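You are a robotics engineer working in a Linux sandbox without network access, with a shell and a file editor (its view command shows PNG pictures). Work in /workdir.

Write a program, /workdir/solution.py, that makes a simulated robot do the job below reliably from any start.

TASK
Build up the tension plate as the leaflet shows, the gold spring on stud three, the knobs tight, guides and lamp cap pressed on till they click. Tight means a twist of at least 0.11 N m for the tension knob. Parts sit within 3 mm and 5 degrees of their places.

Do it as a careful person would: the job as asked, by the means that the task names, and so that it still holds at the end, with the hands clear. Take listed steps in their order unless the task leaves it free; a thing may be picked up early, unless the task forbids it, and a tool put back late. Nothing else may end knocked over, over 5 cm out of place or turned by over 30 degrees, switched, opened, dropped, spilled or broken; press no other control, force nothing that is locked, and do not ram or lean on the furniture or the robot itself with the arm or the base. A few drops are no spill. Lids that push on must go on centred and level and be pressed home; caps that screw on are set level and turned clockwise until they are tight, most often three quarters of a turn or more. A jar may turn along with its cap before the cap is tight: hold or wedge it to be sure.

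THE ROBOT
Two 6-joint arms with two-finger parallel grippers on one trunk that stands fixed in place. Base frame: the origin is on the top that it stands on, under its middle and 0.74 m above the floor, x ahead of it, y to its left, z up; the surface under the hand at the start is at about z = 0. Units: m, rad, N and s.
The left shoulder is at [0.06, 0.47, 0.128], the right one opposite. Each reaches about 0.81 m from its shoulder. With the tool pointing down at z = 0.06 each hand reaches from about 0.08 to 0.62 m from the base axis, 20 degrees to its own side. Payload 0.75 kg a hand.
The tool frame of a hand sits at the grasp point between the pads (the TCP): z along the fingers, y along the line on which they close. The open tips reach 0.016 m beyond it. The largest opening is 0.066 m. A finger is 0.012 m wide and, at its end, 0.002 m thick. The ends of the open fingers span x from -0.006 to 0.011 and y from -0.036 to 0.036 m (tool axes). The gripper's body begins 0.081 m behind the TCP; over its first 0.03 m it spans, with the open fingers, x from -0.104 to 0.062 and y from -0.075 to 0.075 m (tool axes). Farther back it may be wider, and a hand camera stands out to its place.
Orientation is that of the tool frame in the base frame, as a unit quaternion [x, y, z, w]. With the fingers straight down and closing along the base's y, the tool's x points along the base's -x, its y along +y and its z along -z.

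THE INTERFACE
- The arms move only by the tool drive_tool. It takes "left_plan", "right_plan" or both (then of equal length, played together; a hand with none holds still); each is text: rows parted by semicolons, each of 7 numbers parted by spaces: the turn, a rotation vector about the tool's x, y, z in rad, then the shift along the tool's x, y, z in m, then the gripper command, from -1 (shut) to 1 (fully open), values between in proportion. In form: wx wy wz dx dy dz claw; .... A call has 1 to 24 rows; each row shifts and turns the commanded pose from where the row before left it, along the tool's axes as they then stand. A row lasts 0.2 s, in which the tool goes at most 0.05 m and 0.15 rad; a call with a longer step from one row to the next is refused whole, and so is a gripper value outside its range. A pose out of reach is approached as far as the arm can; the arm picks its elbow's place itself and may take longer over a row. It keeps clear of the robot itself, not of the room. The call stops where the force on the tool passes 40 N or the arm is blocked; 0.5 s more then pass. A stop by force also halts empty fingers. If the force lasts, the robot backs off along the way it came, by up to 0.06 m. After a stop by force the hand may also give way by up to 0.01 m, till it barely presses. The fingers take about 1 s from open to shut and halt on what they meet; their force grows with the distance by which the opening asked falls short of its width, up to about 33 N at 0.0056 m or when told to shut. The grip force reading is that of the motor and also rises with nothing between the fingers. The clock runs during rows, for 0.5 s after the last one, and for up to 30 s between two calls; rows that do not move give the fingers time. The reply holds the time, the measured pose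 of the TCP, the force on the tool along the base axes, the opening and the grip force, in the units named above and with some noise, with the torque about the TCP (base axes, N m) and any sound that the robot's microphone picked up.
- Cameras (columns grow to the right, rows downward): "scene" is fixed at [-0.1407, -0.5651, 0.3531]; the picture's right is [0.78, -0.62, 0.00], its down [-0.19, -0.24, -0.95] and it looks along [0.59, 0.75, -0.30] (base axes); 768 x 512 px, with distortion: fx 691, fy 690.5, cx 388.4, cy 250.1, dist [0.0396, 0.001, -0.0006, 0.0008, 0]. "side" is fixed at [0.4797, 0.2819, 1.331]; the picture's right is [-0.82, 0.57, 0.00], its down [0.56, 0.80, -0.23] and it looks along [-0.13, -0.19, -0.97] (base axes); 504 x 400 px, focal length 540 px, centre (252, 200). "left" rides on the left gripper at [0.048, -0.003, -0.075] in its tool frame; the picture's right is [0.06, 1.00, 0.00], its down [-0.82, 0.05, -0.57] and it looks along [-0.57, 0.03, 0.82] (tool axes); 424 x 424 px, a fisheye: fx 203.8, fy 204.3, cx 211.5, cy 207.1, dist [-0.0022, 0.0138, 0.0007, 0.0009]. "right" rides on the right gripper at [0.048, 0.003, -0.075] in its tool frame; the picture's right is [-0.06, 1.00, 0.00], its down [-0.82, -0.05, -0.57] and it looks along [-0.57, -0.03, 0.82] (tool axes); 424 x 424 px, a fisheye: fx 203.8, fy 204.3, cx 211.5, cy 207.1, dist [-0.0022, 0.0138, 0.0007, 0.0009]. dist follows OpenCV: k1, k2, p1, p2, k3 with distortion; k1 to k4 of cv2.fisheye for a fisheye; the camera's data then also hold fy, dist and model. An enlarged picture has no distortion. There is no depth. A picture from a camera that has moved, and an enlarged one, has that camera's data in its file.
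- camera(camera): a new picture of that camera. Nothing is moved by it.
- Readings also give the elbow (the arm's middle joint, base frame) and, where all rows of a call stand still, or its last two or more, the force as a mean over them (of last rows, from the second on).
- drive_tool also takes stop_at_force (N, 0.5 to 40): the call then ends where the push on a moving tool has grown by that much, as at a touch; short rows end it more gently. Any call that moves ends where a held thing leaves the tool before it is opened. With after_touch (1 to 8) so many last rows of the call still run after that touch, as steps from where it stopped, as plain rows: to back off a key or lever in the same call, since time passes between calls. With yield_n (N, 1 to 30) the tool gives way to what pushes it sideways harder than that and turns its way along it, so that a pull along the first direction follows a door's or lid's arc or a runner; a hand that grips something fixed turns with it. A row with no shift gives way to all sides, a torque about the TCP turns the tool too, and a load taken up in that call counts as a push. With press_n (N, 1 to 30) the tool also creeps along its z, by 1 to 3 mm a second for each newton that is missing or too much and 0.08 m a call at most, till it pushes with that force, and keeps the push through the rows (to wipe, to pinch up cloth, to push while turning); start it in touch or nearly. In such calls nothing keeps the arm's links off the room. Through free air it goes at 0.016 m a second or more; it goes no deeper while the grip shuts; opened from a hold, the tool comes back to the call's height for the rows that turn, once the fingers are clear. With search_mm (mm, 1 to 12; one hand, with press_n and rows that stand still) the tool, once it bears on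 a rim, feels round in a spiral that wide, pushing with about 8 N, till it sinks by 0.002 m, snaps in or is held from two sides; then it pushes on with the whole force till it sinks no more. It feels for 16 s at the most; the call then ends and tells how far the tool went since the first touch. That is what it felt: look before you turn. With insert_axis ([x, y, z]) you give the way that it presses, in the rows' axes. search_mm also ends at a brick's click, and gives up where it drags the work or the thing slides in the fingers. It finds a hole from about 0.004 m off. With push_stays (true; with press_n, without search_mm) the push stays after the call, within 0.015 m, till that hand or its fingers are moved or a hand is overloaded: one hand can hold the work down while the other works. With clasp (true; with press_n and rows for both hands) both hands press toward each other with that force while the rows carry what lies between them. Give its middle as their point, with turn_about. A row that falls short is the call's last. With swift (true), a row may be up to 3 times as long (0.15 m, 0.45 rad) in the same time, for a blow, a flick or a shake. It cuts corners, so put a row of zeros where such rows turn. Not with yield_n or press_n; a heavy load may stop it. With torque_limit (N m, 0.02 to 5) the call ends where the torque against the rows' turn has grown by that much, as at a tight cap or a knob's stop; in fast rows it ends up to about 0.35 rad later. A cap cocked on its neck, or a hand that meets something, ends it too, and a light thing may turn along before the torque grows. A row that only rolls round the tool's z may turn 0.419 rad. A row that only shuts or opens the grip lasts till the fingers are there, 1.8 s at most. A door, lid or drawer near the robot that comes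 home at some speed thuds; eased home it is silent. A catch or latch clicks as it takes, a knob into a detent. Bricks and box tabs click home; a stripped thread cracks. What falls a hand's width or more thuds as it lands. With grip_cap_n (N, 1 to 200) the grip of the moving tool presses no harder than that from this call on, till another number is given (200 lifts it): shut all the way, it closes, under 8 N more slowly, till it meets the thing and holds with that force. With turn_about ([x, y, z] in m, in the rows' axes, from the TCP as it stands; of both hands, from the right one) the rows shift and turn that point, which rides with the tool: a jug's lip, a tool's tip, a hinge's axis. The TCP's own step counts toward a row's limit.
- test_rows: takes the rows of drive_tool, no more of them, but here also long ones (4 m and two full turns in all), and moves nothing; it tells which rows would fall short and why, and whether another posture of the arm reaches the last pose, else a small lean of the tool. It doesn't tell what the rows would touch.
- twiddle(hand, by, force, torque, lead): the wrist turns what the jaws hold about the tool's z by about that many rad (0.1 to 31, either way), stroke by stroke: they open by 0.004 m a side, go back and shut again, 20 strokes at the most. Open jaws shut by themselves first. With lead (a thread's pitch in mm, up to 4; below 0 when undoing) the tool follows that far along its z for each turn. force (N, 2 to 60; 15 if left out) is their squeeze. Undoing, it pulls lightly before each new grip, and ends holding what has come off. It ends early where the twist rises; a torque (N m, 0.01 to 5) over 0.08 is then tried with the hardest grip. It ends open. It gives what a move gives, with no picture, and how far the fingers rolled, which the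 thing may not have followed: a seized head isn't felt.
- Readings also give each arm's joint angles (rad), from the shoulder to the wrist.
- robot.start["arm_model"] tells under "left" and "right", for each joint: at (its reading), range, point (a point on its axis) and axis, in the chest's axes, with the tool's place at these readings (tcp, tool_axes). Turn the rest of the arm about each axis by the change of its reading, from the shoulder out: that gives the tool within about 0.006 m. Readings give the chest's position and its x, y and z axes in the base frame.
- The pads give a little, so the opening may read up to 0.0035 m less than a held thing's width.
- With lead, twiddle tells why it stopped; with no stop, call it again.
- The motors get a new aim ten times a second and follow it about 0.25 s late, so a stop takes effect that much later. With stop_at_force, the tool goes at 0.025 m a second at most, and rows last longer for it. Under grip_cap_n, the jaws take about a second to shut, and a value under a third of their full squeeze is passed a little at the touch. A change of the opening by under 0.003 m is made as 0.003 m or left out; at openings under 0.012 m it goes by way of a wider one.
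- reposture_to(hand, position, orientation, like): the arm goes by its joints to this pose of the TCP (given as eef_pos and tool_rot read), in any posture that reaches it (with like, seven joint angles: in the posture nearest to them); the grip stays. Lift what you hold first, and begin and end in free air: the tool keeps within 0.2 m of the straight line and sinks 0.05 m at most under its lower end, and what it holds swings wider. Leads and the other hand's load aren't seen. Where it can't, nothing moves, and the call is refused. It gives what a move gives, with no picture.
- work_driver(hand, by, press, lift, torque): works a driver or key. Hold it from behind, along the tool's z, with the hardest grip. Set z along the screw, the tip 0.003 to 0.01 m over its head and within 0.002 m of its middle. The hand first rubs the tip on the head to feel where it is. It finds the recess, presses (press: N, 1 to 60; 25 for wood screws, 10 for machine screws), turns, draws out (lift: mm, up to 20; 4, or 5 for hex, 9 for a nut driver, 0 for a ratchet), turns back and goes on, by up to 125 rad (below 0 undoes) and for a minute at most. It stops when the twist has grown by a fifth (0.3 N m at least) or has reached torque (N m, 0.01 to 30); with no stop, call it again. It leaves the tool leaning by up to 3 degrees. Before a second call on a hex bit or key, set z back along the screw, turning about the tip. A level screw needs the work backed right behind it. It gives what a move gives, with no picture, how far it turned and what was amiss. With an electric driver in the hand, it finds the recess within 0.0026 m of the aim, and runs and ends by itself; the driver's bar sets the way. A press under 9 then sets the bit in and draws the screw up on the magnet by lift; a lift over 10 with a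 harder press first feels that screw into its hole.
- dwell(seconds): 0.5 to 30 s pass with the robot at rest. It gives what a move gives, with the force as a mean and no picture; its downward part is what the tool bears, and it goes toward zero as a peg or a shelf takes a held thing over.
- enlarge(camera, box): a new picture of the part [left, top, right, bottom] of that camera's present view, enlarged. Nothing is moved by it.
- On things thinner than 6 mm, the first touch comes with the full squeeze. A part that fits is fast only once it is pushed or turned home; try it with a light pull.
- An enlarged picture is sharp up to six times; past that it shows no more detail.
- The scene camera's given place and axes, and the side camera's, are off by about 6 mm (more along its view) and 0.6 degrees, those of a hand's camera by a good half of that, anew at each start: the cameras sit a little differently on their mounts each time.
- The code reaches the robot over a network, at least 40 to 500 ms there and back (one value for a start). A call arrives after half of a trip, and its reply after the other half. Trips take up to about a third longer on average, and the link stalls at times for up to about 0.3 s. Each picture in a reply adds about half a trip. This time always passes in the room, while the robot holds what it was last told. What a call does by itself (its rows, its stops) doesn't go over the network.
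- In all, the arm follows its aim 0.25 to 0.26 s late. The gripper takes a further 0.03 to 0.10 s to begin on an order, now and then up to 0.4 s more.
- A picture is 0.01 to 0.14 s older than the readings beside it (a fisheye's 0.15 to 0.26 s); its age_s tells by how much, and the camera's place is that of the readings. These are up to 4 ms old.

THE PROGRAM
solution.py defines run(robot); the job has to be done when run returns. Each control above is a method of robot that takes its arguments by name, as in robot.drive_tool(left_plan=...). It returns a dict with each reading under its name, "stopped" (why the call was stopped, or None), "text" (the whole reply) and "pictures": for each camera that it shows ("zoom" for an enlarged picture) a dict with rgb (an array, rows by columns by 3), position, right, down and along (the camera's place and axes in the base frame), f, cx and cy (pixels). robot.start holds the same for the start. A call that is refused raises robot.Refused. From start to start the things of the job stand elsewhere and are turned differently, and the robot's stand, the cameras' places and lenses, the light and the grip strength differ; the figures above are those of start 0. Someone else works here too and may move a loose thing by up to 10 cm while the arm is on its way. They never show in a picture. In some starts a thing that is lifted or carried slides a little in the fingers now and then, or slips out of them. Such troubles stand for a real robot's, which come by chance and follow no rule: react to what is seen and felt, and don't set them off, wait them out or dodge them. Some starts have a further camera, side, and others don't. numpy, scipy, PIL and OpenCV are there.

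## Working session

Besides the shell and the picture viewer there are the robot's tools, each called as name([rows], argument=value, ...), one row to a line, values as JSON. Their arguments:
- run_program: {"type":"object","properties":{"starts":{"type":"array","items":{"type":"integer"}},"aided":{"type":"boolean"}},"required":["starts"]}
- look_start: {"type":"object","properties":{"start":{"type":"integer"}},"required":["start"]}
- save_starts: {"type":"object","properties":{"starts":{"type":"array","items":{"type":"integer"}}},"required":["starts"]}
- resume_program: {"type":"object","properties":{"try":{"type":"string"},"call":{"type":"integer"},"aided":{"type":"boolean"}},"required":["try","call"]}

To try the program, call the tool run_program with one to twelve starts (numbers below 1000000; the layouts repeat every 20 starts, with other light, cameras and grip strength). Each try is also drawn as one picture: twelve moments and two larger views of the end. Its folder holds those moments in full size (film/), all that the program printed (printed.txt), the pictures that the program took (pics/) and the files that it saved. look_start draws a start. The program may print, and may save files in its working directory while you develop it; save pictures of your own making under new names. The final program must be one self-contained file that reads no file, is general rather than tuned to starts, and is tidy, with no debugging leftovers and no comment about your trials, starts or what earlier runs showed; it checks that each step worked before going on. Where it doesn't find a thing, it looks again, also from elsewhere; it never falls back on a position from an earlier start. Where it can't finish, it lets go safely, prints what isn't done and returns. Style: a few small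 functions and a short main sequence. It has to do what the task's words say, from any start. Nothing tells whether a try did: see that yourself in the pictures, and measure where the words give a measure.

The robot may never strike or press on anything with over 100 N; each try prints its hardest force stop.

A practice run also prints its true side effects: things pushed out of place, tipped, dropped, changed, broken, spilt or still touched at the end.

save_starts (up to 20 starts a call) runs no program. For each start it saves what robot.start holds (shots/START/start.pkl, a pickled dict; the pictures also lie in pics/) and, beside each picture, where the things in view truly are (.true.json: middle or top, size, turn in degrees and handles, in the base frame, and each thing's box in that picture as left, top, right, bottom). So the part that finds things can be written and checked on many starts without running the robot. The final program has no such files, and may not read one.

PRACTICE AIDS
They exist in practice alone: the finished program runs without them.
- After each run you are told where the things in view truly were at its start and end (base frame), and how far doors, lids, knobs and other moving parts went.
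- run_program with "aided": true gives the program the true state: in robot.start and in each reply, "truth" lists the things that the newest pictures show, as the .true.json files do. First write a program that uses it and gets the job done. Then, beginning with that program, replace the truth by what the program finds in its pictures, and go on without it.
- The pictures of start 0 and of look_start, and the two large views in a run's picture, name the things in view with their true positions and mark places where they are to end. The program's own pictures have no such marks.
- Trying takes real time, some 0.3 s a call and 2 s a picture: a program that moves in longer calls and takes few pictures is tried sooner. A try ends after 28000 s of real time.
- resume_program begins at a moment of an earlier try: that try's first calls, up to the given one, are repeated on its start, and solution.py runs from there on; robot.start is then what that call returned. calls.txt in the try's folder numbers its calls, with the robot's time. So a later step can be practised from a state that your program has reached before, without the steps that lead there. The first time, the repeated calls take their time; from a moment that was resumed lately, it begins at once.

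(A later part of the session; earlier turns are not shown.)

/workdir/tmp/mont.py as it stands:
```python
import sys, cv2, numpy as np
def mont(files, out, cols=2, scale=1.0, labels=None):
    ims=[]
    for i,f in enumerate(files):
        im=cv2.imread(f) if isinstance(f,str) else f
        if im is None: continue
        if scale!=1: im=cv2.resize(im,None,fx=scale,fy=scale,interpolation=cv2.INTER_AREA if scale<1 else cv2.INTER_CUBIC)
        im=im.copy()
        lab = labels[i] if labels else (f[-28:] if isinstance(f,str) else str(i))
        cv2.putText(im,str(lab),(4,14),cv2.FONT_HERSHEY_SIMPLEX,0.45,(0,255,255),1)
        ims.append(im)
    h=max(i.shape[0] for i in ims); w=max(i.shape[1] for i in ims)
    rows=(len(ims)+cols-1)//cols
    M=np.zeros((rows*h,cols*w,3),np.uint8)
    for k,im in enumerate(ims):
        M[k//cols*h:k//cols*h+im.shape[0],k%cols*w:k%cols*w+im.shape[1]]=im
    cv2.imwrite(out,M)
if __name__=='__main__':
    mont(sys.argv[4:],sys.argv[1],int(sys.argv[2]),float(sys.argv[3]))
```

```bash
cd /workdir; cut -c1-330 runs/004_start0/printed.txt; ls runs/004_start0/pics | head -20; python3 tmp/mont.py tmp/a.png 3 1 runs/004_start0/{c,z0,z1,z2,z3,z5}.png
```

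```text
start 0.0 [0.3371, 0.103, 0.223] [ 1.03  0.8  -0.34] [0.4, 1.1, 0.1] 0.0661 [0.923, 0.38, 0.0, 1.061, 0.002, 1.721, 0.918] ['scene', 'right', 'left', 'side'] None
0.4235646724700928
t: 0.8
left_eef_pos: [0.3373, 0.1025, 0.2229]
left_tool_rot: [0.003, 1.0, 0.007, -0.006]
left_ft_force: [0.6, -1.7, 0.7]
left_mean force: [0.67, -0.88, 0.65]
left_moment: [0.04, 0.0, -0.01]
left_opening: 0.0661
left_grasp_force: 0.0
left_joint angles: [0.923, 0.38, 0.0, 1.061, 0.002, 1.719, 0.918]
left_elbow: [0.1609, 0.3371, 0.3839]
right_eef_pos: [0.3116, -0.1677, 0.2761]
right_tool_rot: [-0.003, 1.0, -0.007, -0.006]
right_ft_force: [1.1, 0.6, 1.0]
right_mean force: [-0.25, -0.22, -0.38]
right_moment: [-0.04, 0.05, -0.02]
right_opening: 0.0661
right_grasp_force: 0.1
right_joint angles: [0.876, 0.147, 0.0, 1.223, 0.0, 1.789, 0.869]
right_elbow: [0.1259, -0.3911, 0.416]
left joints allow a turn about the tool's z of: [3.84, -2.094]
chest position: [0.0002, 0.0001, 0.1281]
chest axes: [[1.0, 0.0, 0.0], [0.0, 1.0, 0.0], [0.0, 0.0, 1.0]]
['stopped', 'text', 't', 'left_eef_pos', 'left_tool_rot', 'left_ft_force', 'left_mean force', 'left_moment', 'left_opening', 'left_grasp_force', 'left_joint angles', 'left_elbow', 'right_eef_pos', 'right_tool_rot', 'right_ft_force', 'right_mean force', 'right_moment', 'right_opening', 'right_grasp_force', 'right_joint angles', '
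[{'name': 'tension plate', 'centre': [0.388, 0.13, 0.039], 'size': [0.23, 0.12, 0.066], 'yaw': -6.0, 'tilt': 0, 'foot_top_z': [0.006, 0.072]}, {'name': 'felt washer', 'centre': [0.273, 0.394, 0.027], 'size': [0.026, 0.026, 0.004], 'yaw': 0.0, 'tilt': 0, 'foot_top_z': [0.025, 0.029]}, {'name': 'tension disc', 'centre': [0.343, 0.
zero 0.8 [0.3373, 0.1025, 0.2229] [ 0.8   0.69 -0.34] [0.6, -1.7, 0.7] 0.0661 [0.923, 0.38, 0.0, 1.061, 0.002, 1.719, 0.918] [] None
down 50 2.0 [0.3375, 0.1029, 0.1668] [ 1.26  1.15 -0.23] [1.7, -3.0, 0.6] 0.0661 [0.923, 0.38, 0.0, 1.25, 0.002, 1.541, 0.918] [] None
zero 2.9 [0.3374, 0.103, 0.1666] [ 1.26  1.15 -0.34] [3.2, -3.1, -0.3] 0.0661 [0.923, 0.38, 0.0, 1.251, 0.002, 1.541, 0.918] [] None
down 50 4.0 [0.3365, 0.1043, 0.1278] [ 0.46  0.57 -0.23] [-0.2, -1.4, 0.2] 0.0661 [0.923, 0.38, 0.0, 1.382, 0.002, 1.391, 0.918] [] None
zero 4.9 [0.3365, 0.1044, 0.1269] [ 0.46  0.57 -0.23] [0.0, -0.8, -0.3] 0.0661 [0.923, 0.38, 0.0, 1.386, 0.002, 1.389, 0.918] [] None
y+1 5.8 [0.3361, 0.1051, 0.126] [ 0.57  0.57 -0.23] [0.4, -1.2, 0.9] 0.0661 [0.923, 0.38, 0.0, 1.389, 0.002, 1.388, 0.918] [] None
y+1 6.7 [0.3359, 0.1055, 0.125] [ 0.69  0.57 -0.23] [1.4, -1.5, 0.0] 0.0661 [0.922, 0.38, 0.0, 1.393, 0.002, 1.388, 0.918] [] None
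y+1 7.5 [0.3352, 0.1061, 0.1236] [ 0.8   0.69 -0.34] [1.1, -1.8, 0.4] 0.0661 [0.922, 0.38, 0.0, 1.396, 0.002, 1.386, 0.915] [] None
y+1 8.4 [0.3352, 0.1062, 0.1235] [ 0.8   0.8  -0.34] [0.3, -2.0, 0.8] 0.0661 [0.922, 0.379, 0.0, 1.398, 0.002, 1.384, 0.915] [] None
y+1 9.3 [0.3354, 0.1075, 0.1218] [ 1.03  0.92 -0.46] [1.0, -1.9, -0.7] 0.0661 [0.92, 0.379, 0.0, 1.403, 0.002, 1.382, 0.913] [] None
y+1 10.2 [0.3354, 0.1076, 0.1217] [ 1.03  0.92 -0.46] [2.1, -2.7, 0.8] 0.0661 [0.92, 0.379, 0.0, 1.403, 0.002, 1.382, 0.913] [] None
y+1 11.1 [0.3351, 0.1092, 0.1198] [ 1.26  1.03 -0.34] [1.7, -2.2, 0.1] 0.0661 [0.92, 0.379, 0.0, 1.41, 0.002, 1.381, 0.911] [] None
y+1 12.0 [0.3352, 0.1094, 0.1194] [ 1.26  1.03 -0.34] [1.1, -1.9, 1.3] 0.0661 [0.918, 0.379, 0.0, 1.412, 0.002, 1.379, 0.911] [] None
y-1 12.8 [0.3352, 0.1095, 0.1194] [ 1.26  1.03 -0.34] [1.9, -2.3, 0.5] 0.0661 [0.918, 0.379, 0.0, 1.414, 0.002, 1.379, 0.909] [] None
y-1 13.7 [0.3352, 0.1096, 0.1195] [ 1.26  1.03 -0.34] [0.3, -0.2, 0.4] 0.0661 [0.918, 0.379, 0.0, 1.414, 0.002, 1.379, 0.909] [] None
y-1 14.6 [0.3352, 0.1096, 0.1195] [ 1.26  1.03 -0.34] [1.2, -0.7, 0.6] 0.0661 [0.918, 0.379, 0.0, 1.414, 0.002, 1.379, 0.909] [] None
y-1 15.5 [0.3352, 0.1096, 0.1196] [ 1.26  1.03 -0.34] [-0.3, 0.3, -0.5] 0.0661 [0.918, 0.377, 0.0, 1.414, 0.002, 1.379, 0.909] [] None
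y-1 16.4 [0.3355, 0.109, 0.1213] [ 1.15  1.03 -0.34] [-0.5, 2.4, -0.2] 0.0661 [0.918, 0.377, 0.0, 1.408, 0.002, 1.381, 0.909] [] None
y-1 17.2 [0.3355, 0.109, 0.1214] [ 1.15  1.03 -0.34] [-0.3, 1.5, -0.4] 0.0661 [0.918, 0.377, 0.0, 1.408, 0.002, 1.382, 0.909] [] None
y-1 18.1 [0.3361, 0.1083, 0.1231] [ 0.92  0.8  -0.46] [-1.4, 1.5, -0.1] 0.0661 [0.918, 0.377, 0.0, 1.401, 0.002, 1.384, 0.909] [] None
y-1 19.0 [0.3362, 0.1075, 0.1237] [ 0.8   0.8  -0.34] [-1.2, 2.0, 0.3] 0.0661 [0.918, 0.379, 0.0, 1.4, 0.002, 1.386, 0.913] [] None
9.960883140563965
0.4897139072418213 taken ['stopped', 'text', 'taken', 'truth', 'pictures']
0.6173217296600342
0 {'position': array([0.2894, 0.1039, 0.1987]), 'right': array([-0.0551,  0.9984,  0.0144]), 'down': array([0.8248, 0.0375, 0.5642]), 'along': array([ 0.5628,  0.043 , -0.8255]), 'f': 98.8, 'cx': 211.8, 'cy': 211.8, 'age_s': 0.235, 'rgb': (424, 424, 3)}
0.6188762187957764
1 {'position': array([0.2894, 0.1038, 0.1988]), 'right': array([-0.0551,  0.9984,  0.0143]), 'down': array([0.8247, 0.0375, 0.5643]), 'along': array([ 0.5628,  0.0429, -0.8255]), 'f': 182.1, 'cx': 210.7, 'cy': 212.1, 'age_s': 0.23, 'rgb': (424, 424, 3)}
0.6111898422241211
2 {'position': array([0.2894, 0.1037, 0.1988]), 'right': array([-0.0551,  0.9984,  0.014 ]), 'down': array([0.8246, 0.0376, 0.5644]), 'along': array([ 0.563 ,  0.0426, -0.8254]), 'f': 361.6, 'cx': 210.6, 'cy': 212.1, 'age_s': 0.245, 'rgb': (424, 424, 3)}
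0.5646734237670898
3 {'position': array([0.2894, 0.1037, 0.1989]), 'right': array([-0.0551,  0.9984,  0.0138]), 'down': array([0.8246, 0.0377, 0.5645]), 'along': array([ 0.5631,  0.0425, -0.8253]), 'f': 828.9, 'cx': 209.4, 'cy': 212.1, 'age_s': 0.216, 'rgb': (424, 424, 3)}
0.600351095199585
4 {'position': array([0.2895, 0.1036, 0.1989]), 'right': array([-0.055 ,  0.9984,  0.0137]), 'down': array([0.8245, 0.0378, 0.5646]), 'along': array([ 0.5632,  0.0424, -0.8253]), 'f': 479.1, 'cx': 253.2, 'cy': 641.7, 'age_s': 0.218, 'rgb': (424, 424, 3)}
0.8055000305175781
dwell 22.5 [0.3365, 0.1071, 0.1241] [ 0.8   0.69 -0.34] [-1.7, 1.9, -0.6] 0.0661 [0.92, 0.379, 0.0, 1.396, 0.002, 1.386, 0.913] [] None
shut 24.2 [0.3371, 0.1055, 0.125] [ 0.8   0.57 -0.34] [0.0, -0.1, 0.1] 0.0 [0.92, 0.382, 0.0, 1.388, 0.002, 1.389, 0.915] [] None
{'stopped': None, 'text': 'left hand would fall short: row 2, 3 (row 2: the arm is stretched; short by 0.012 m and 0.0 rad; no clear posture reaches the last pose from here)', 'left hand would fall short': 'row 2, 3 (row 2: the arm is stretched; short by 0.012 m and 0.0 rad; no clear posture reaches the last pose from here)', 't
000_left.json
000_left.png
000_right.json
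000_right.png
000_scene.json
000_scene.png
000_side.json
000_side.png
025_left.json
025_left.png
026_zoom.json
026_zoom.png
027_zoom.json
027_zoom.png
028_zoom.json
028_zoom.png
029_zoom.json
029_zoom.png
030_zoom.json
030_zoom.png
```

View /workdir/tmp/a.png

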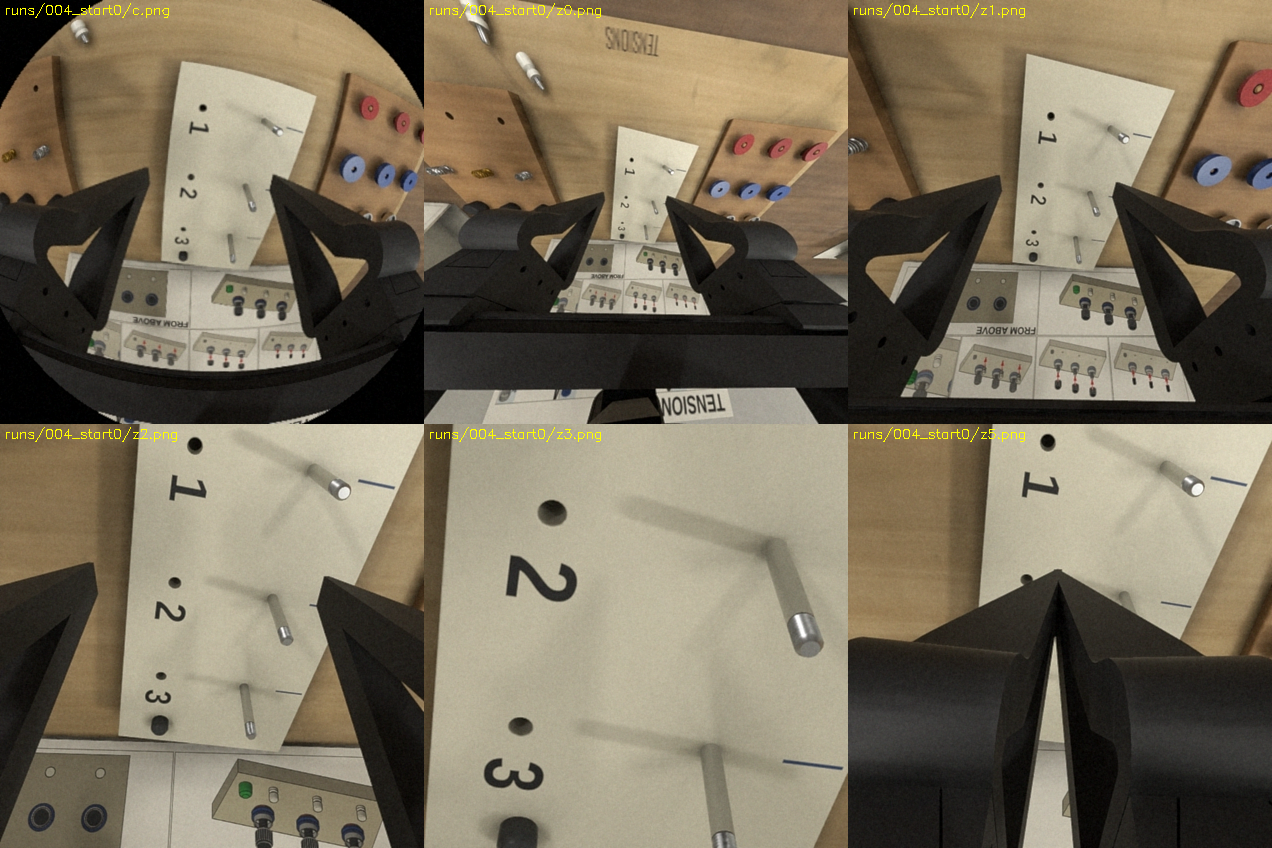

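```bash
cd /workdir; mkdir -p dev; cat > dev/kin0.py <<'E'
import numpy as np, pickle, time
import cv2
from scipy.spatial.transform import Rotation as Ro
J6=[0,1,3,4,5,6]
def T_of(R=None,p=(0,0,0)):
    T=np.eye(4)
    if R is not None: T[:3,:3]=R
    T[:3,3]=p
    return T
def rot(v): return cv2.Rodrigues(np.asarray(v,float))[0]
def rotvec(R): return Ro.from_matrix(R).as_rotvec()
def inv(T): return T_of(T[:3,:3].T,-T[:3,:3].T@T[:3,3])
def read_pose(r,s): return T_of(Ro.from_quat(r[s+'_tool_rot']).as_matrix(),r[s+'_eef_pos'])
DOWN=np.diag([-1.,1,-1])
def down(p,yaw=0,tilt=0): return T_of(rot([0,0,yaw])@DOWN@rot([0,tilt,0]),p)
class Chain:
    def __init__(s,start,side):
        m=start['arm_model'][side]; c=np.array(start['chest position'])
        s.q0=np.array(m['at'])[J6]; s.pt=np.array(m['point'])[J6]+c
        s.ax=np.array(m['axis'])[J6]; s.ax/=np.linalg.norm(s.ax,axis=1)[:,None]
        s.range=np.array(m['range'])[J6]
        s.T0=T_of(Ro.from_matrix(np.array(m['tool_axes']).T).as_matrix(),np.array(m['tcp'])+c)
    def fk(s,q,jac=False):
        T=np.eye(4); A=[];P=[]
        for a,p,d in zip(s.ax,s.pt,q-s.q0):
            A.append(T[:3,:3]@a);P.append(T[:3,:3]@p+T[:3,3])
            R=rot(a*d); T=T@T_of(R,p-R@p)
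        T=T@s.T0
        if not jac: return T
        A=np.array(A);P=np.array(P)
        return T,np.vstack([np.cross(A,T[:3,3]-P).T,A.T])
    def ik(s,T,q):
        q=np.array(q,float)
        for _ in range(60):
            F,J=s.fk(q,True)
            e=np.r_[T[:3,3]-F[:3,3],rotvec(T[:3,:3]@F[:3,:3].T)]
            if np.abs(e).max()<1e-6: break
            d=np.linalg.solve(J.T@J+1e-6*np.eye(6),J.T@e)
            q+=d*min(1,0.3/np.abs(d).max())
        return q
class Arm:
    def __init__(s,robot,side,log):
        s.robot=robot;s.side=side;s.ch=Chain(robot.start,side);s.r=robot.start;s.log=log
        s.cmd=read_pose(s.r,side); s.grip=1; s.q=s.ch.ik(s.cmd,s.ch.q0)
    def send(s,poses,grips=None,**kw):
        rows=[];C=s.cmd
        for i,P in enumerate(poses):
            D=inv(C)@P; g=s.grip if grips is None else grips[i]
            rows.append(' '.join(f'{v:.6f}' for v in [*rotvec(D[:3,:3]),*D[:3,3],g])); C=P
        s.r=s.robot.drive_tool(**{s.side+'_plan':';'.join(rows)},**kw); s.cmd=C; s.grip=g
        s.q=s.ch.ik(read_pose(s.r,s.side),np.array(s.r[s.side+'_joint angles'])[J6])
        s.log.append(dict(kind='move',side=s.side,cmd=C,r={k:v for k,v in s.r.items() if k not in('pictures','truth')}))
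        return s.r
    def goto(s,T,step=0.03,**kw):
        D=inv(s.cmd)@T; w=rotvec(D[:3,:3]); n=int(max(np.linalg.norm(D[:3,3])/step,np.linalg.norm(w)/0.14))+1
        P=[s.cmd@T_of(rot(w*k/n),D[:3,3]*k/n) for k in range(1,n+1)]
        for i in range(0,n,24): s.send(P[i:i+24],**kw)
        return s.r
    def zoom(s,box,tag=''):
        p=s.robot.enlarge(camera=s.side,box=[float(b) for b in box])['pictures']['zoom']
        s.log.append(dict(kind='pic',side=s.side,pic=p,tag=tag,cmd=s.cmd,r={k:v for k,v in s.r.items() if k not in('pictures','truth')})); return p
E
cat > dev/exp1.py <<'E'
def run(robot):
    log=[dict(kind='start',r={k:v for k,v in robot.start.items() if k!='pictures'})]
    L=Arm(robot,'left',log)
    try:
        rng=np.random.default_rng(0)
        for yaw,p,tilt in [(0,(.37,.13,.2),0),(0,(.35,.13,.14),0),(0,(.42,.13,.14),0),(-.8,(.39,.13,.16),0),(-1.57,(.39,.14,.14),0),(-1.57,(.39,.10,.2),0),(-2.4,(.39,.13,.16),0),(.8,(.39,.13,.16),0),(1.57,(.39,.12,.14),0),(1.57,(.39,.12,.2),0),(0,(.36,.13,.16),-.4),(0,(.36,.13,.16),.3),(0,(.33,.25,.2),0),(0,(.3,.03,.2),0)]:
            L.goto(down(p,yaw,tilt)); L.send([L.cmd]*3)
            L.zoom([92,60,332,300],'wide')
        L.goto(down((.39,.14,.13),-1.57))
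        for b in ([112,107,212,207],[212,107,312,207],[162,107,262,207],[162,167,262,267],[62,107,162,207],[262,107,362,207]): L.zoom(b,'close')
        L.goto(down((.37,.14,.13),0))
        q=L.ch.ik(L.cmd,L.q)
        for j in range(6):
            st=0.003 if j<3 else 0.005
            for k,sg in enumerate([1]*8+[-1]*16+[1]*16+[-1]*8):
                q[j]+=sg*st
                L.send([L.ch.fk(q)]); log[-1]['j']=j
                if k%2==1 and 7<=k<40: L.zoom([112,77,312,277],f'h{j}')
    finally:
        pickle.dump(log,open('log.pkl','wb'))
E
cat dev/kin0.py dev/exp1.py > solution.py
```

```text
(no output)
```

run_program(starts=[0])

```text
start 0: the program ran to its end; ended at 336 s after 440 calls; force stops 0; side effects: none; picture: runs/005_start0/film.png
truly, at the start (base frame, m): tension plate middle [0.388, 0.13, 0.039], turned -6.0 degrees; felt washer middle [0.273, 0.394, 0.027], turned 0.0 degrees; tension disc middle [0.343, 0.395, 0.029], turned 0.0 degrees; spring seat middle [0.413, 0.395, 0.029], turned 0.0 degrees; spring middle [0.346, -0.199, 0.03], turned 0.0 degrees; felt washer middle [0.273, 0.332, 0.027], turned 0.0 degrees; tension disc middle [0.343, 0.333, 0.029], turned 0.0 degrees; spring seat middle [0.413, 0.333, 0.029], turned 0.0 degrees; spring middle [0.346, -0.075, 0.03], turned 0.0 degrees; felt washer middle [0.274, 0.27, 0.027], turned 0.0 degrees; tension disc middle [0.344, 0.271, 0.029], turned 0.0 degrees; spring seat middle [0.414, 0.271, 0.029], turned 0.0 degrees; spring middle [0.346, -0.137, 0.03], turned 0.0 degrees; tension knob middle [0.416, -0.075, 0.031], turned 0.0 degrees; thread guide middle [0.199, -0.057, 0.013], turned -2.0 degrees; tension knob middle [0.416, -0.137, 0.031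], turned 0.0 degrees
truly, at the end (base frame, m): tension plate middle [0.388, 0.13, 0.039], turned -6.0 degrees; felt washer middle [0.273, 0.394, 0.027], turned 0.0 degrees; tension disc middle [0.343, 0.395, 0.029], turned 0.0 degrees; spring seat middle [0.413, 0.395, 0.029], turned 0.0 degrees; spring middle [0.346, -0.199, 0.03], turned 0.0 degrees; felt washer middle [0.273, 0.332, 0.027], turned 0.0 degrees; tension disc middle [0.343, 0.333, 0.029], turned 0.0 degrees; spring seat middle [0.413, 0.333, 0.029], turned 0.0 degrees; spring middle [0.346, -0.075, 0.03], turned 0.0 degrees; felt washer middle [0.274, 0.27, 0.027], turned 0.0 degrees; tension disc middle [0.344, 0.271, 0.029], turned 0.0 degrees; spring seat middle [0.414, 0.271, 0.029], turned 0.0 degrees; spring middle [0.346, -0.137, 0.03], turned 0.0 degrees; tension knob middle [0.416, -0.075, 0.031], turned 0.0 degrees; thread guide middle [0.199, -0.057, 0.013], turned -2.0 degrees; tension knob middle [0.416, -0.137, 0.031], turned 0.0 degrees
```

```bash
cd /workdir; python3 -c "import matplotlib" ; cat > tmp/plot.py <<'E'
import cv2, numpy as np
COL=[(200,60,0),(0,0,220),(0,150,0),(160,0,160),(0,140,200),(80,80,80),(200,200,0),(0,0,0)]
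def panel(series,title='',W=480,H=300,line=True,eq=False,lim=None):
    im=np.full((H,W,3),255,np.uint8)
    X=np.concatenate([np.asarray(s[0],float) for s in series]);Y=np.concatenate([np.asarray(s[1],float) for s in series])
    x0,x1,y0,y1=(np.nanmin(X),np.nanmax(X),np.nanmin(Y),np.nanmax(Y)) if lim is None else lim
    if x1==x0:x1+=1
    if y1==y0:y1+=1
    f=lambda x,y:(int(50+(x-x0)/(x1-x0)*(W-60)),int(H-22-(y-y0)/(y1-y0)*(H-42)))
    for k in range(5):
        x=x0+(x1-x0)*k/4;y=y0+(y1-y0)*k/4
        cv2.line(im,f(x,y0),f(x,y1),(225,225,225));cv2.line(im,f(x0,y),f(x1,y),(225,225,225))
        cv2.putText(im,f'{x:.3g}',(f(x,y0)[0]-22,H-6),0,.36,(0,0,0));cv2.putText(im,f'{y:.3g}',(1,f(x0,y)[1]+4),0,.36,(0,0,0))
    for c,s in enumerate(series):
        P=[f(a,b) for a,b in zip(s[0],s[1]) if np.isfinite(a+b)]
        for i,p in enumerate(P):
            cv2.circle(im,p,2,COL[c%8],-1)
            if line and i: cv2.line(im,P[i-1],p,COL[c%8],1,cv2.LINE_AA)
    cv2.putText(im,title,(55,13),0,.42,(0,0,0));return im
def grid(P,out,cols=3):
    while len(P)%cols:P.append(np.full_like(P[0],255))
    cv2.imwrite(out,np.vstack([np.hstack(P[i:i+cols]) for i in range(0,len(P),cols)]))
E
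cat > tmp/an1.py <<'E'
import sys; sys.path+=['dev','tmp']
from kin0 import *; from plot import *; from mont import mont
log=pickle.load(open('runs/005_start0/log.pkl','rb'))
ch=Chain(log[0]['r'],'left')
P=[]
for j in range(6):
    E=[e for e in log if e.get('j')==j]
    qc=[];qm=[];qr=[]
    for e in E:
        q=np.array(e['r']['left_joint angles'])[J6]; qr.append(q)
        qc.append(ch.ik(e['cmd'],q)); qm.append(ch.ik(read_pose(e['r'],'left'),q))
    qc=np.array(qc);qm=np.array(qm);qr=np.array(qr);o=qc[0,j]
    P.append(panel([((qc[:,j]-o)*1e3,(qm[:,j]-o)*1e3),((qc[:,j]-o)*1e3,(qr[:,j]-o)*1e3)],f'joint {j}'))
    print(j,np.round((qm-qc).mean(0)*1e3,1),np.round((qm-qr).mean(0)*1e3,1),np.round((qm-qr).std(0)*1e3,1))
grid(P,'tmp/a.png')
pics=[e for e in log if e['kind']=='pic']
mont([e['pic']['rgb'][:,:,::-1] for e in pics[:20]],'tmp/b.png',5,0.9)
for e in pics[:14]:
    q=np.array(e['r']['left_joint angles'])[J6]
    print(np.round(ch.ik(e['cmd'],q),2),np.round((ch.ik(read_pose(e['r'],'left'),q)-ch.ik(e['cmd'],q))*1e3,1))
E
python3 tmp/an1.py
```

```text
0 [  -11.5   136.7  -523.6   -99.6   203.5 -2348.8] [ 0.6 -0.2  0.7 -0.5 -0.4  0.6] [0.6 1.  1.5 0.9 1.4 0.8]
1 [   -5.5   132.8  -520.9  -103.2   195.5 -2342.5] [ 0.3 -0.4  0.9 -0.1 -0.6  0.7] [0.6 1.1 1.4 0.9 1.6 1. ]
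2 [   -5.2   136.7  -534.9  -103.2   200.8 -2342.3] [-0.1 -0.7  1.7 -0.2 -1.   0.8] [0.5 1.4 2.1 0.9 1.9 0.6]
3 [   -5.    136.5  -529.8  -111.6   210.6 -2340.9] [ 0.1 -0.4  1.1 -0.2 -0.3  0.7] [0.4 1.  1.9 1.1 1.5 1.1]
4 [   -4.7   135.8  -530.3  -106.1   194.3 -2340.9] [ 0.4  0.2  0.8 -0.3 -0.5  0.2] [0.4 1.3 1.8 1.2 1.8 0.9]
5 [   -4.4   136.1  -531.4   -99.9   207.6 -2342.4] [ 0.7 -0.4  1.1 -0.3 -0.6  0.7] [0.4 1.3 2.1 0.9 1.7 1.1]
[0.83 0.36 1.18 0.   1.61 0.83] [ 1.9 20.5 -9.3  3.4 -0.1  8. ]
[0.87 0.32 1.43 0.   1.39 0.86] [-4.9 12.6 -2.9  2.2  0.  -3.3]
[0.76 0.5  1.15 0.   1.49 0.76] [ -0.7 -12.6  12.4   4.3  -1.1   2.9]
[ 0.8   0.41  1.23 -0.    1.51 -0.  ] [-4.7 13.9 -0.   4.7 -2.9  6.5]
[ 0.79  0.39  1.32 -0.    1.43 -0.78] [ 5.8 15.7 -6.3  2.1  0.5  7.5]
[ 0.84  0.51  0.93 -0.    1.7  -0.73] [-3.  -0.2 -8.7 -0.1  6.9 -0.9]
[ 0.8   0.41  1.23 -0.    1.51 -1.6 ] [ 1.  19.2 -8.7  4.6  4.5  4.5]
[ 0.8   0.41  1.23  0.    1.5  -4.68] [ 2.1000e+00  1.1500e+01  2.9000e+00 -2.1000e+00  1.0000e+00  1.6308e+03]
[ 0.82  0.44  1.24  0.    1.46 -3.9 ] [ -19.1   -6.2   -2.4   -2.7    4.5 1588.7]
[ 0.82  0.44  1.04  0.    1.66 -3.9 ] [ -18.5   -2.7    4.7   -3.8    3.9 1588.8]
[ 0.99  0.19  1.61 -0.37  1.14 -5.17] [-152.1  486.5 -888.5  298.6  808.5 2113.8]
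[ 0.76  0.49  1.12  0.21  1.74 -5.51] [ 109.9 -343.2  519.4 -375.1 -863.6 2539.4]
[ 0.68 -0.03  1.7   0.    1.47 -5.6 ] [ 424.   562.6 -841.7 -155.4  121.7 2780.5]
[ 1.07  0.54  0.89  0.    1.72 -5.21] [-221.4  -32.2   -2.2 -110.8 -138.1 2160.4]Traceback (most recent call last):
  File "<string>", line 1, in <module>
    import matplotlib
ModuleNotFoundError: No module named 'matplotlib'
```

View /workdir/tmp/a.png

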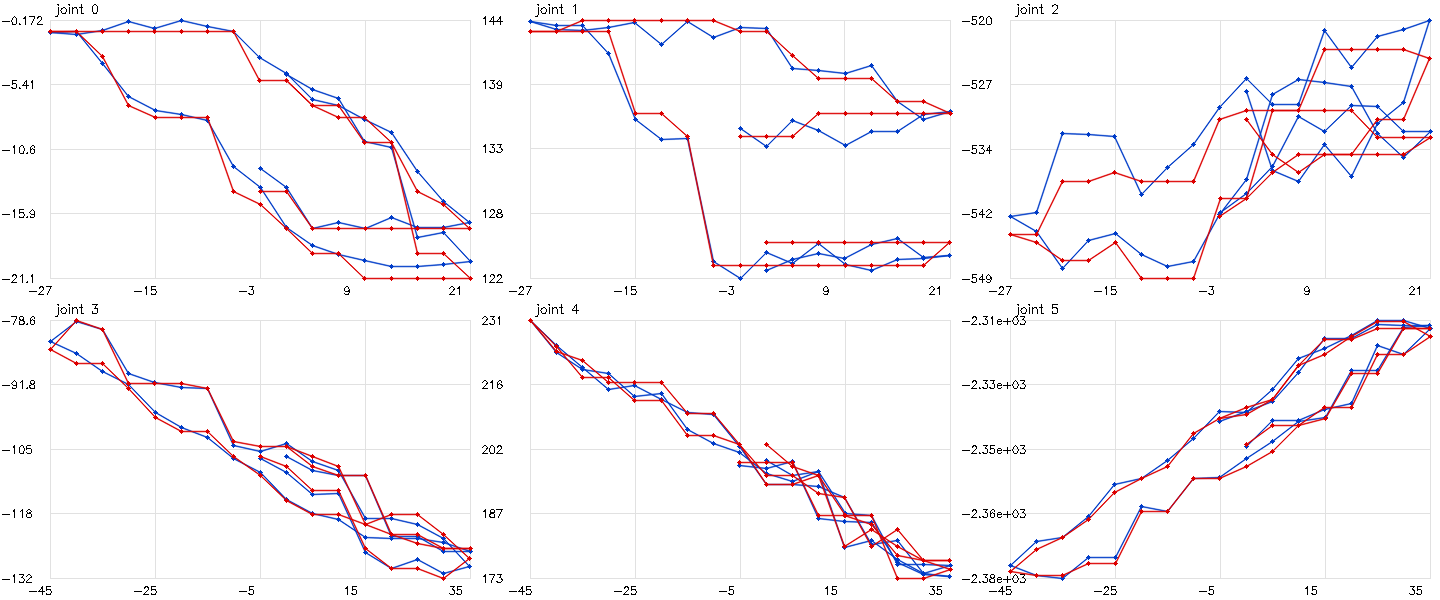

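View /workdir/tmp/b.png

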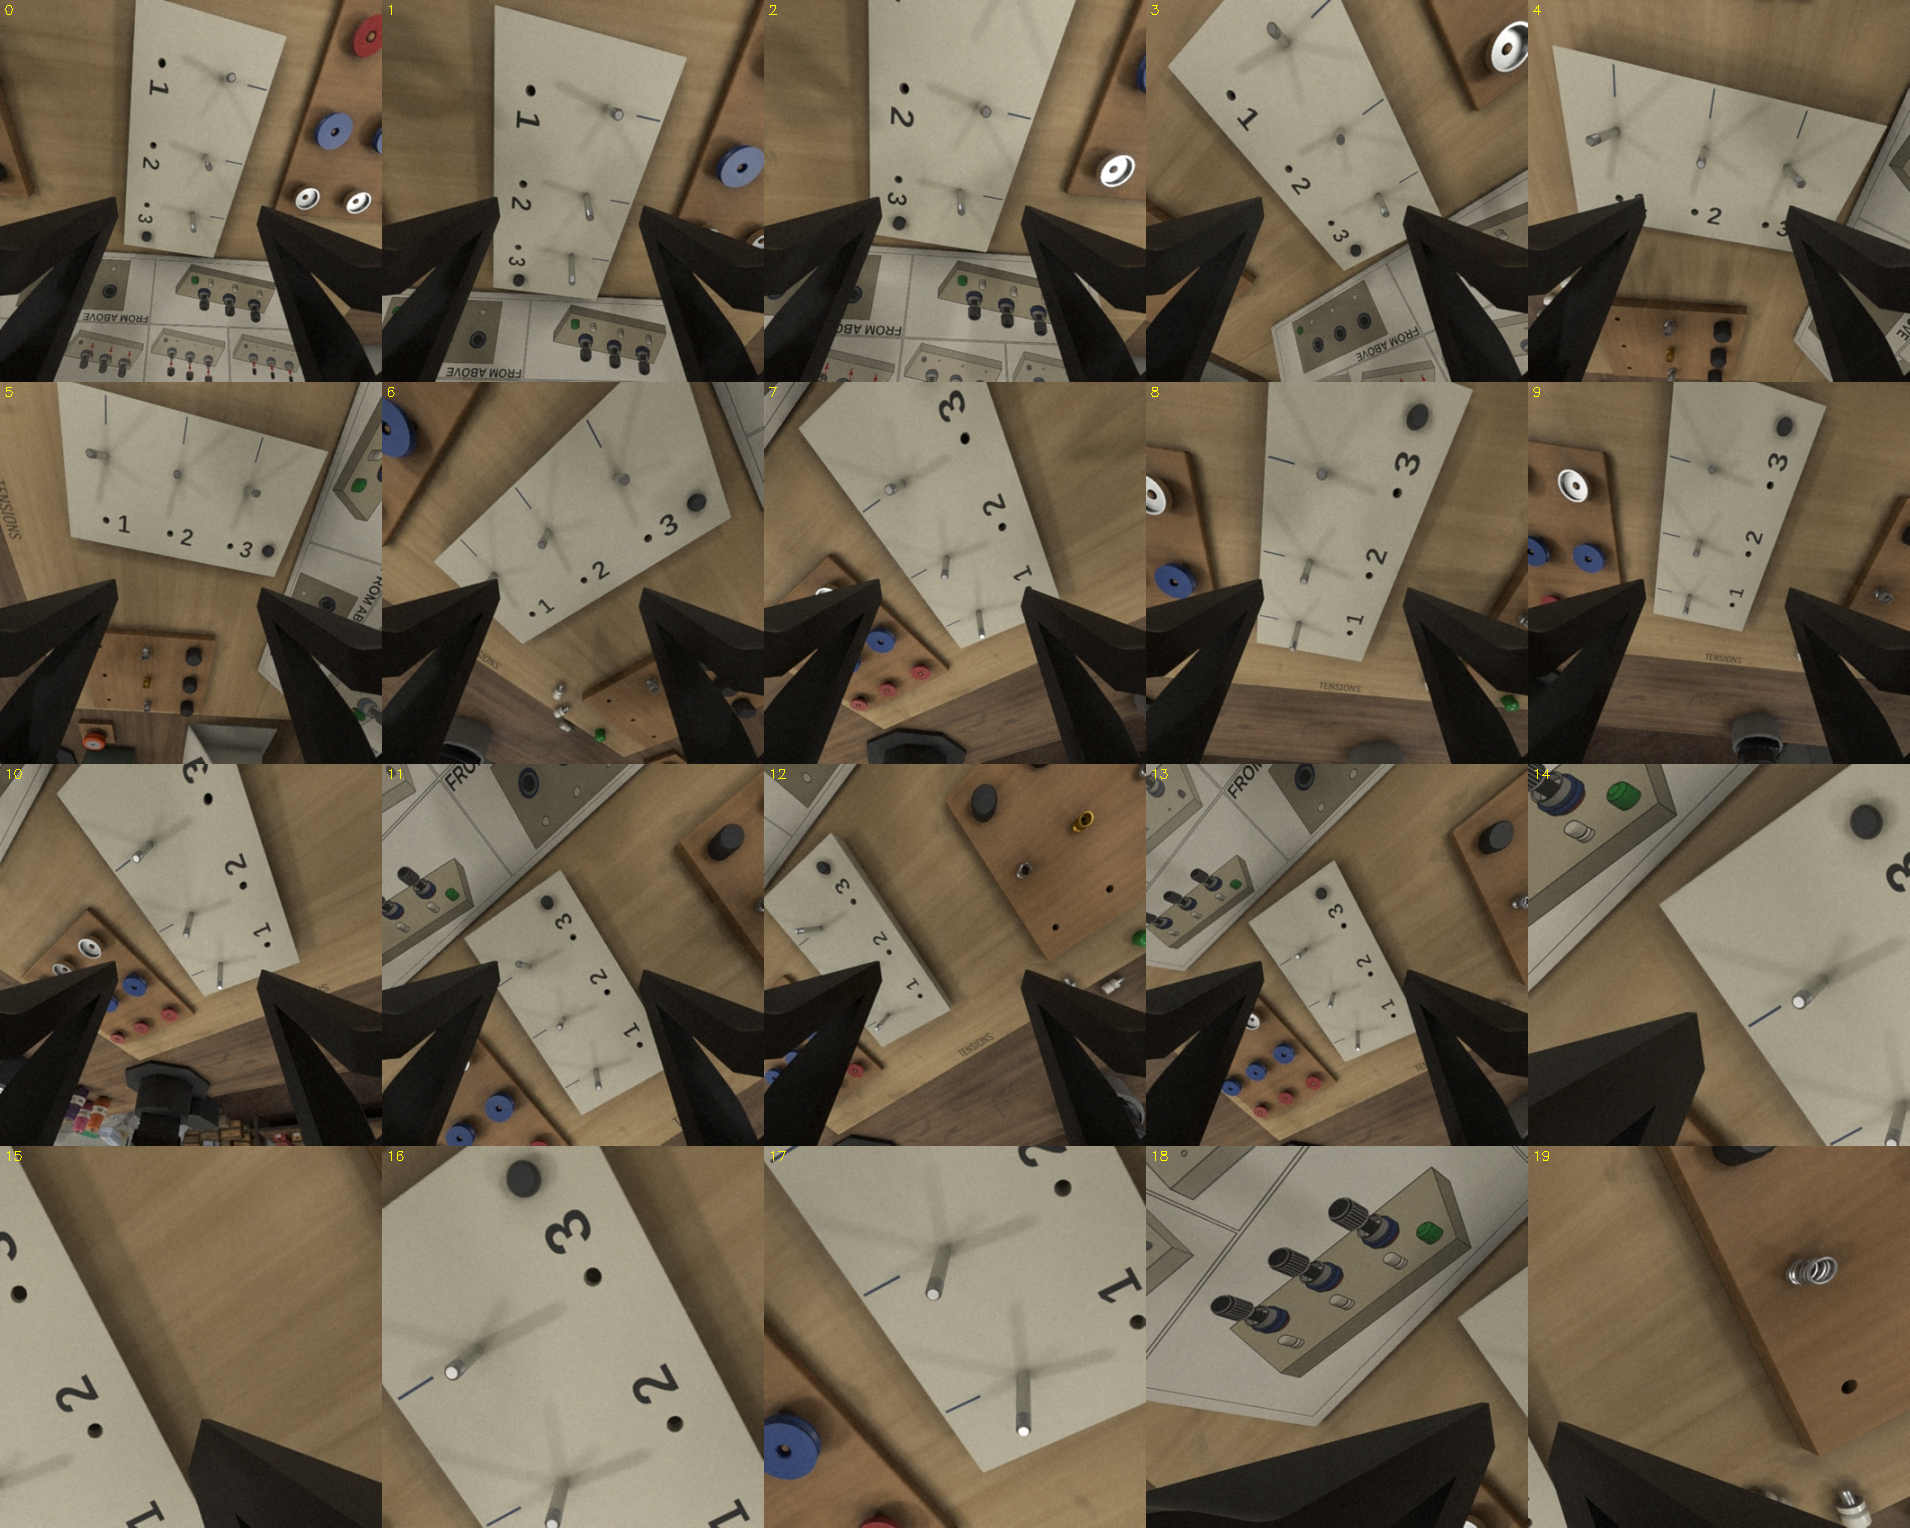

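```bash
cd /workdir; cat > dev/vis0.py <<'E'
from scipy import ndimage as ndi
from scipy.optimize import least_squares
def cam_pose(p):
    return T_of(Ro.from_matrix(np.array([p['right'],p['down'],p['along']]).T).as_matrix(),p['position'])
def proj(p,P): return P[...,:2]/P[...,2:]*p['f']+[p['cx'],p['cy']]
def tr(T,P): return np.asarray(P)@T[:3,:3].T+T[:3,3]
def sample(img,uv): return ndi.map_coordinates(img,[uv[...,1],uv[...,0]],order=1,mode='nearest')
def nudge(T,x): return T@T_of(rot(x[3:6]),x[:3])
def edge_find(img,uv,n,w,step=0.5):
    s=np.arange(-w-1,w+1.01,step)
    prof=sample(img,uv[:,None]+s[None,:,None]*n[:,None])
    g=-(prof[:,4:]-prof[:,:-4]); s=s[2:-2]
    k=np.clip(g.argmax(1),1,len(s)-2); i=np.arange(len(uv))
    a,b,c=g[i,k-1],g[i,k],g[i,k+1]
    d=s[k]+step*np.clip(0.5*(a-c)/np.minimum(a-2*b+c,-1e-6),-1,1)
    return d,b
E
cat > tmp/an2.py <<'E'
import sys; sys.path+=['dev','tmp']
exec(open('dev/kin0.py').read()); exec(open('dev/vis0.py').read())
from mont import mont
log=pickle.load(open('runs/005_start0/log.pkl','rb'))
pics=[e for e in log if e['kind']=='pic']
def outline(a,b,n=40):
    C=np.array([[-a,-b],[a,-b],[a,b],[-a,b],[-a,-b]]);P=[];D=[]
    for i in range(4):
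        for t in np.linspace(.03,.97,n if i%2==0 else n//2): P.append([*(C[i]*(1-t)+C[i+1]*t),0]);D.append([*(C[i+1]-C[i])/np.linalg.norm(C[i+1]-C[i]),0])
    return np.array(P),np.array(D)
P,D=outline(.115,.06)
def fit(p,T,ws=(25,12,6,3,2,2)):
    img=cv2.GaussianBlur(p['rgb'][:,:,2].astype(np.float32),(0,0),.7)
    for w in ws:
        uv=proj(p,tr(T,P)); t=proj(p,tr(T,P+1e-4*D))-uv; t/=np.linalg.norm(t,axis=1)[:,None]
        n=np.c_[-t[:,1],t[:,0]]
        d,g=edge_find(img,uv,n,w)
        ok=(g>10)&(uv.min(1)>3)&(uv.max(1)<420)&(sample(img,uv+n*(d+3)[:,None])>25)&(sample(img,uv+n*(d-3)[:,None])>80)
        tgt=uv+n*d[:,None]
        f=lambda x:((proj(p,tr(nudge(T,x),P[ok]))-tgt[ok])*n[ok]).sum(1)
        r=least_squares(f,np.zeros(6),loss='cauchy',f_scale=w/8); T=nudge(T,r.x)
    return T,np.median(np.abs(r.fun)),ok.sum()
W=T_of(rot([0,0,np.radians(-6)]),[.388,.13,.028])
out=[];Ts=[]
for i,e in enumerate(pics[:14]):
    p=e['pic'];C=cam_pose(p);T0=inv(C)@W
    T,res,n=fit(p,T0); Ts.append(T)
    Ct=W@inv(T)
    print(i,res.round(2),n,((Ct[:3,3]-C[:3,3])*1e3).round(1),np.degrees(rotvec(Ct[:3,:3]@C[:3,:3].T)).round(2))
    X,Y=np.meshgrid(np.arange(-125,125.01,.25)/1e3,np.arange(70,-70.01,-.25)/1e3)
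    uv=proj(p,tr(T,np.dstack([X,Y,0*X]))).astype(np.float32)
    out.append(cv2.remap(p['rgb'][:,:,::-1],uv[...,0],uv[...,1],cv2.INTER_CUBIC))
pickle.dump(Ts,open('tmp/Ts.pkl','wb'))
med=np.median([out[i] for i in (0,1,5,6,7,8,9,10,13)],axis=0).astype(np.uint8)
cv2.imwrite('tmp/top.png',med)
for x in range(-120,121,10): cv2.line(med,(500+4*x,0),(500+4*x,12 if x%50 else 560),(0,0,255))
for y in range(-60,61,10): cv2.line(med,(0,280-4*y),(12 if y%50 else 1000,280-4*y),(0,0,255))
cv2.imwrite('tmp/a.png',med)
E
python3 tmp/an2.py
```

```text
0 0.04 115 [-3.5 -0.3  4.3] [ 0.77 -0.01  1.78]
1 0.05 115 [-3.9 -1.3  4.3] [ 0.89 -0.1   1.62]
2 0.04 75 [-3.4 -0.5  4.3] [0.69 0.15 1.72]
3 0.04 94 [-2.9  2.3  4.5] [0.77 0.09 1.68]
4 0.06 97 [-0.2  4.3  4.9] [0.78 0.17 1.6 ]
5 0.05 116 [-0.5  4.9  5.1] [0.69 0.16 1.82]
6 0.05 104 [2.7 4.2 4.7] [0.8  0.07 1.69]
7 0.04 91 [ 4.2 -1.3  3.8] [ 0.88 -0.03  1.67]
8 0.04 88 [4.2 1.1 4.3] [0.94 0.05 1.68]
9 0.04 107 [4.5 2.  4.1] [0.83 0.06 1.82]
10 0.05 93 [ 4.3 -2.1  3.5] [ 1.06 -0.41  1.89]
11 0.03 100 [ 1.5 -1.1  4.8] [0.14 0.44 1.51]
12 0.04 101 [ 3.3 -1.2  5.4] [ 0.42 -0.03  1.97]
13 0.05 114 [ 3.1 -0.7  4.3] [0.43 0.13 1.97]
```

View /workdir/tmp/a.png

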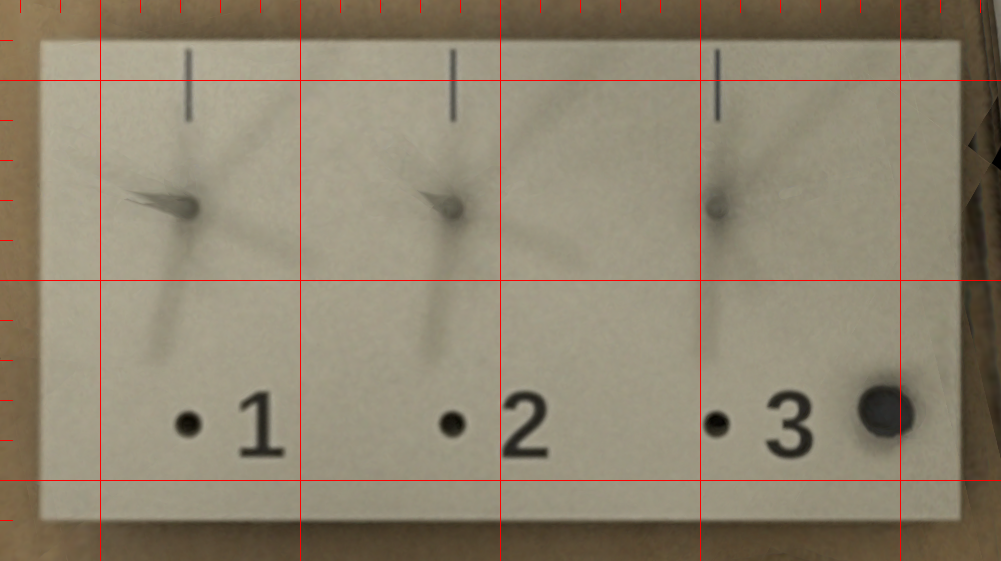

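```bash
cd /workdir; cat > tmp/an3.py <<'E'
exec(open('tmp/an2.py').read().split("W=T_of(rot([0,0,np.radians(-6)])")[0].replace("uv.max(1)<420","uv[:,0]<764)&(uv[:,1]<508"))
import json,glob
def load(n):
    p=json.load(open(f'runs/003_start2/pics/{n:03d}_zoom.json')); p['rgb']=cv2.imread(f'runs/003_start2/pics/{n:03d}_zoom.png')[:,:,::-1]; return p
p=load(8);C=cam_pose(p)
W=T_of(rot([0,0,np.radians(-87)]),[.326,.01,.026])
# corners by hand
uv=np.array([[97,154],[315,428],[677,361]],float); 
Pc=np.array([[-.115,-.06,0],[.115,-.06,0],[.115,.06,0]])
T=inv(C)@W
r=least_squares(lambda x:np.r_[(proj(p,tr(nudge(T,x),Pc))-uv).ravel(),x[3:]*300],np.zeros(6)); T=nudge(T,r.x)
T,res,n=fit(p,T,(6,3,2,2)); print(res,n); Ct=W@inv(T); print(Ct[:3,3]-C[:3,3],np.degrees(rotvec(Ct[:3,:3]@C[:3,:3].T)))
def side(p,c,z0=-8,z1=32,R=20,k=10):
    c=np.array(c);d=c-Ct[:3,3];u=np.array([d[1],-d[0],0]);u/=np.linalg.norm(u)
    U,Z=np.meshgrid(np.arange(-R,R,1/k)/1e3,np.arange(z1,z0,-1/k)/1e3)
    uv=proj(p,tr(inv(Ct),c+U[...,None]*u+Z[...,None]*[0,0,1])).astype(np.float32)
    im=cv2.remap(np.ascontiguousarray(p['rgb'][:,:,::-1]),uv[...,0],uv[...,1],cv2.INTER_CUBIC); im=np.clip(im*1.4,0,255).astype(np.uint8)
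    for x in range(-R,R):
        for z in range(z0,z1):
            if x%5==0 and z%5==0: cv2.circle(im,((x+R)*k,(z1-z)*k),2 if x and z else 3,(0,0,255),-1)
            elif x%5==0 or z%5==0: im[min((z1-z)*k,im.shape[0]-1),(x+R)*k]=(0,255,255)
    return im
ims=[side(p,tr(W,[.054,.018,0]),-5,50,15,8),side(p,tr(W,[.096,-.032,0])),side(p,tr(W,[.115,-.06,0]),-30,10)]
pR=load(11);pL=load(12)
ims+=[side(pR,[.346,-.162,.021]),side(pR,[.42,-.22,.021]),side(pL,[.256,.179,.025],-20,20),side(pL,[.325,.184,.025],-20,20),side(pL,[.395,.188,.025],-20,20)]
pg=load(10)
def hit(p,u,v,z):
    d=Ct[:3,:3]@[(u-p['cx'])/p['f'],(v-p['cy'])/p['f'],1]; return Ct[:3,3]+d*(z-Ct[2,3])/d[2]
ims.append(side(pg,hit(pg,412,405,.006)))
pg=load(9)
ims.append(side(pg,hit(pg,600,262,.0125),-20,20))
mont(ims,'tmp/a.png',5,1)
E
python3 tmp/an3.py
```

```text
0.04648041290459919 115
[-0.00617053  0.0038397  -0.00572058] [-0.55679714  0.38273666 -0.32760285]
```

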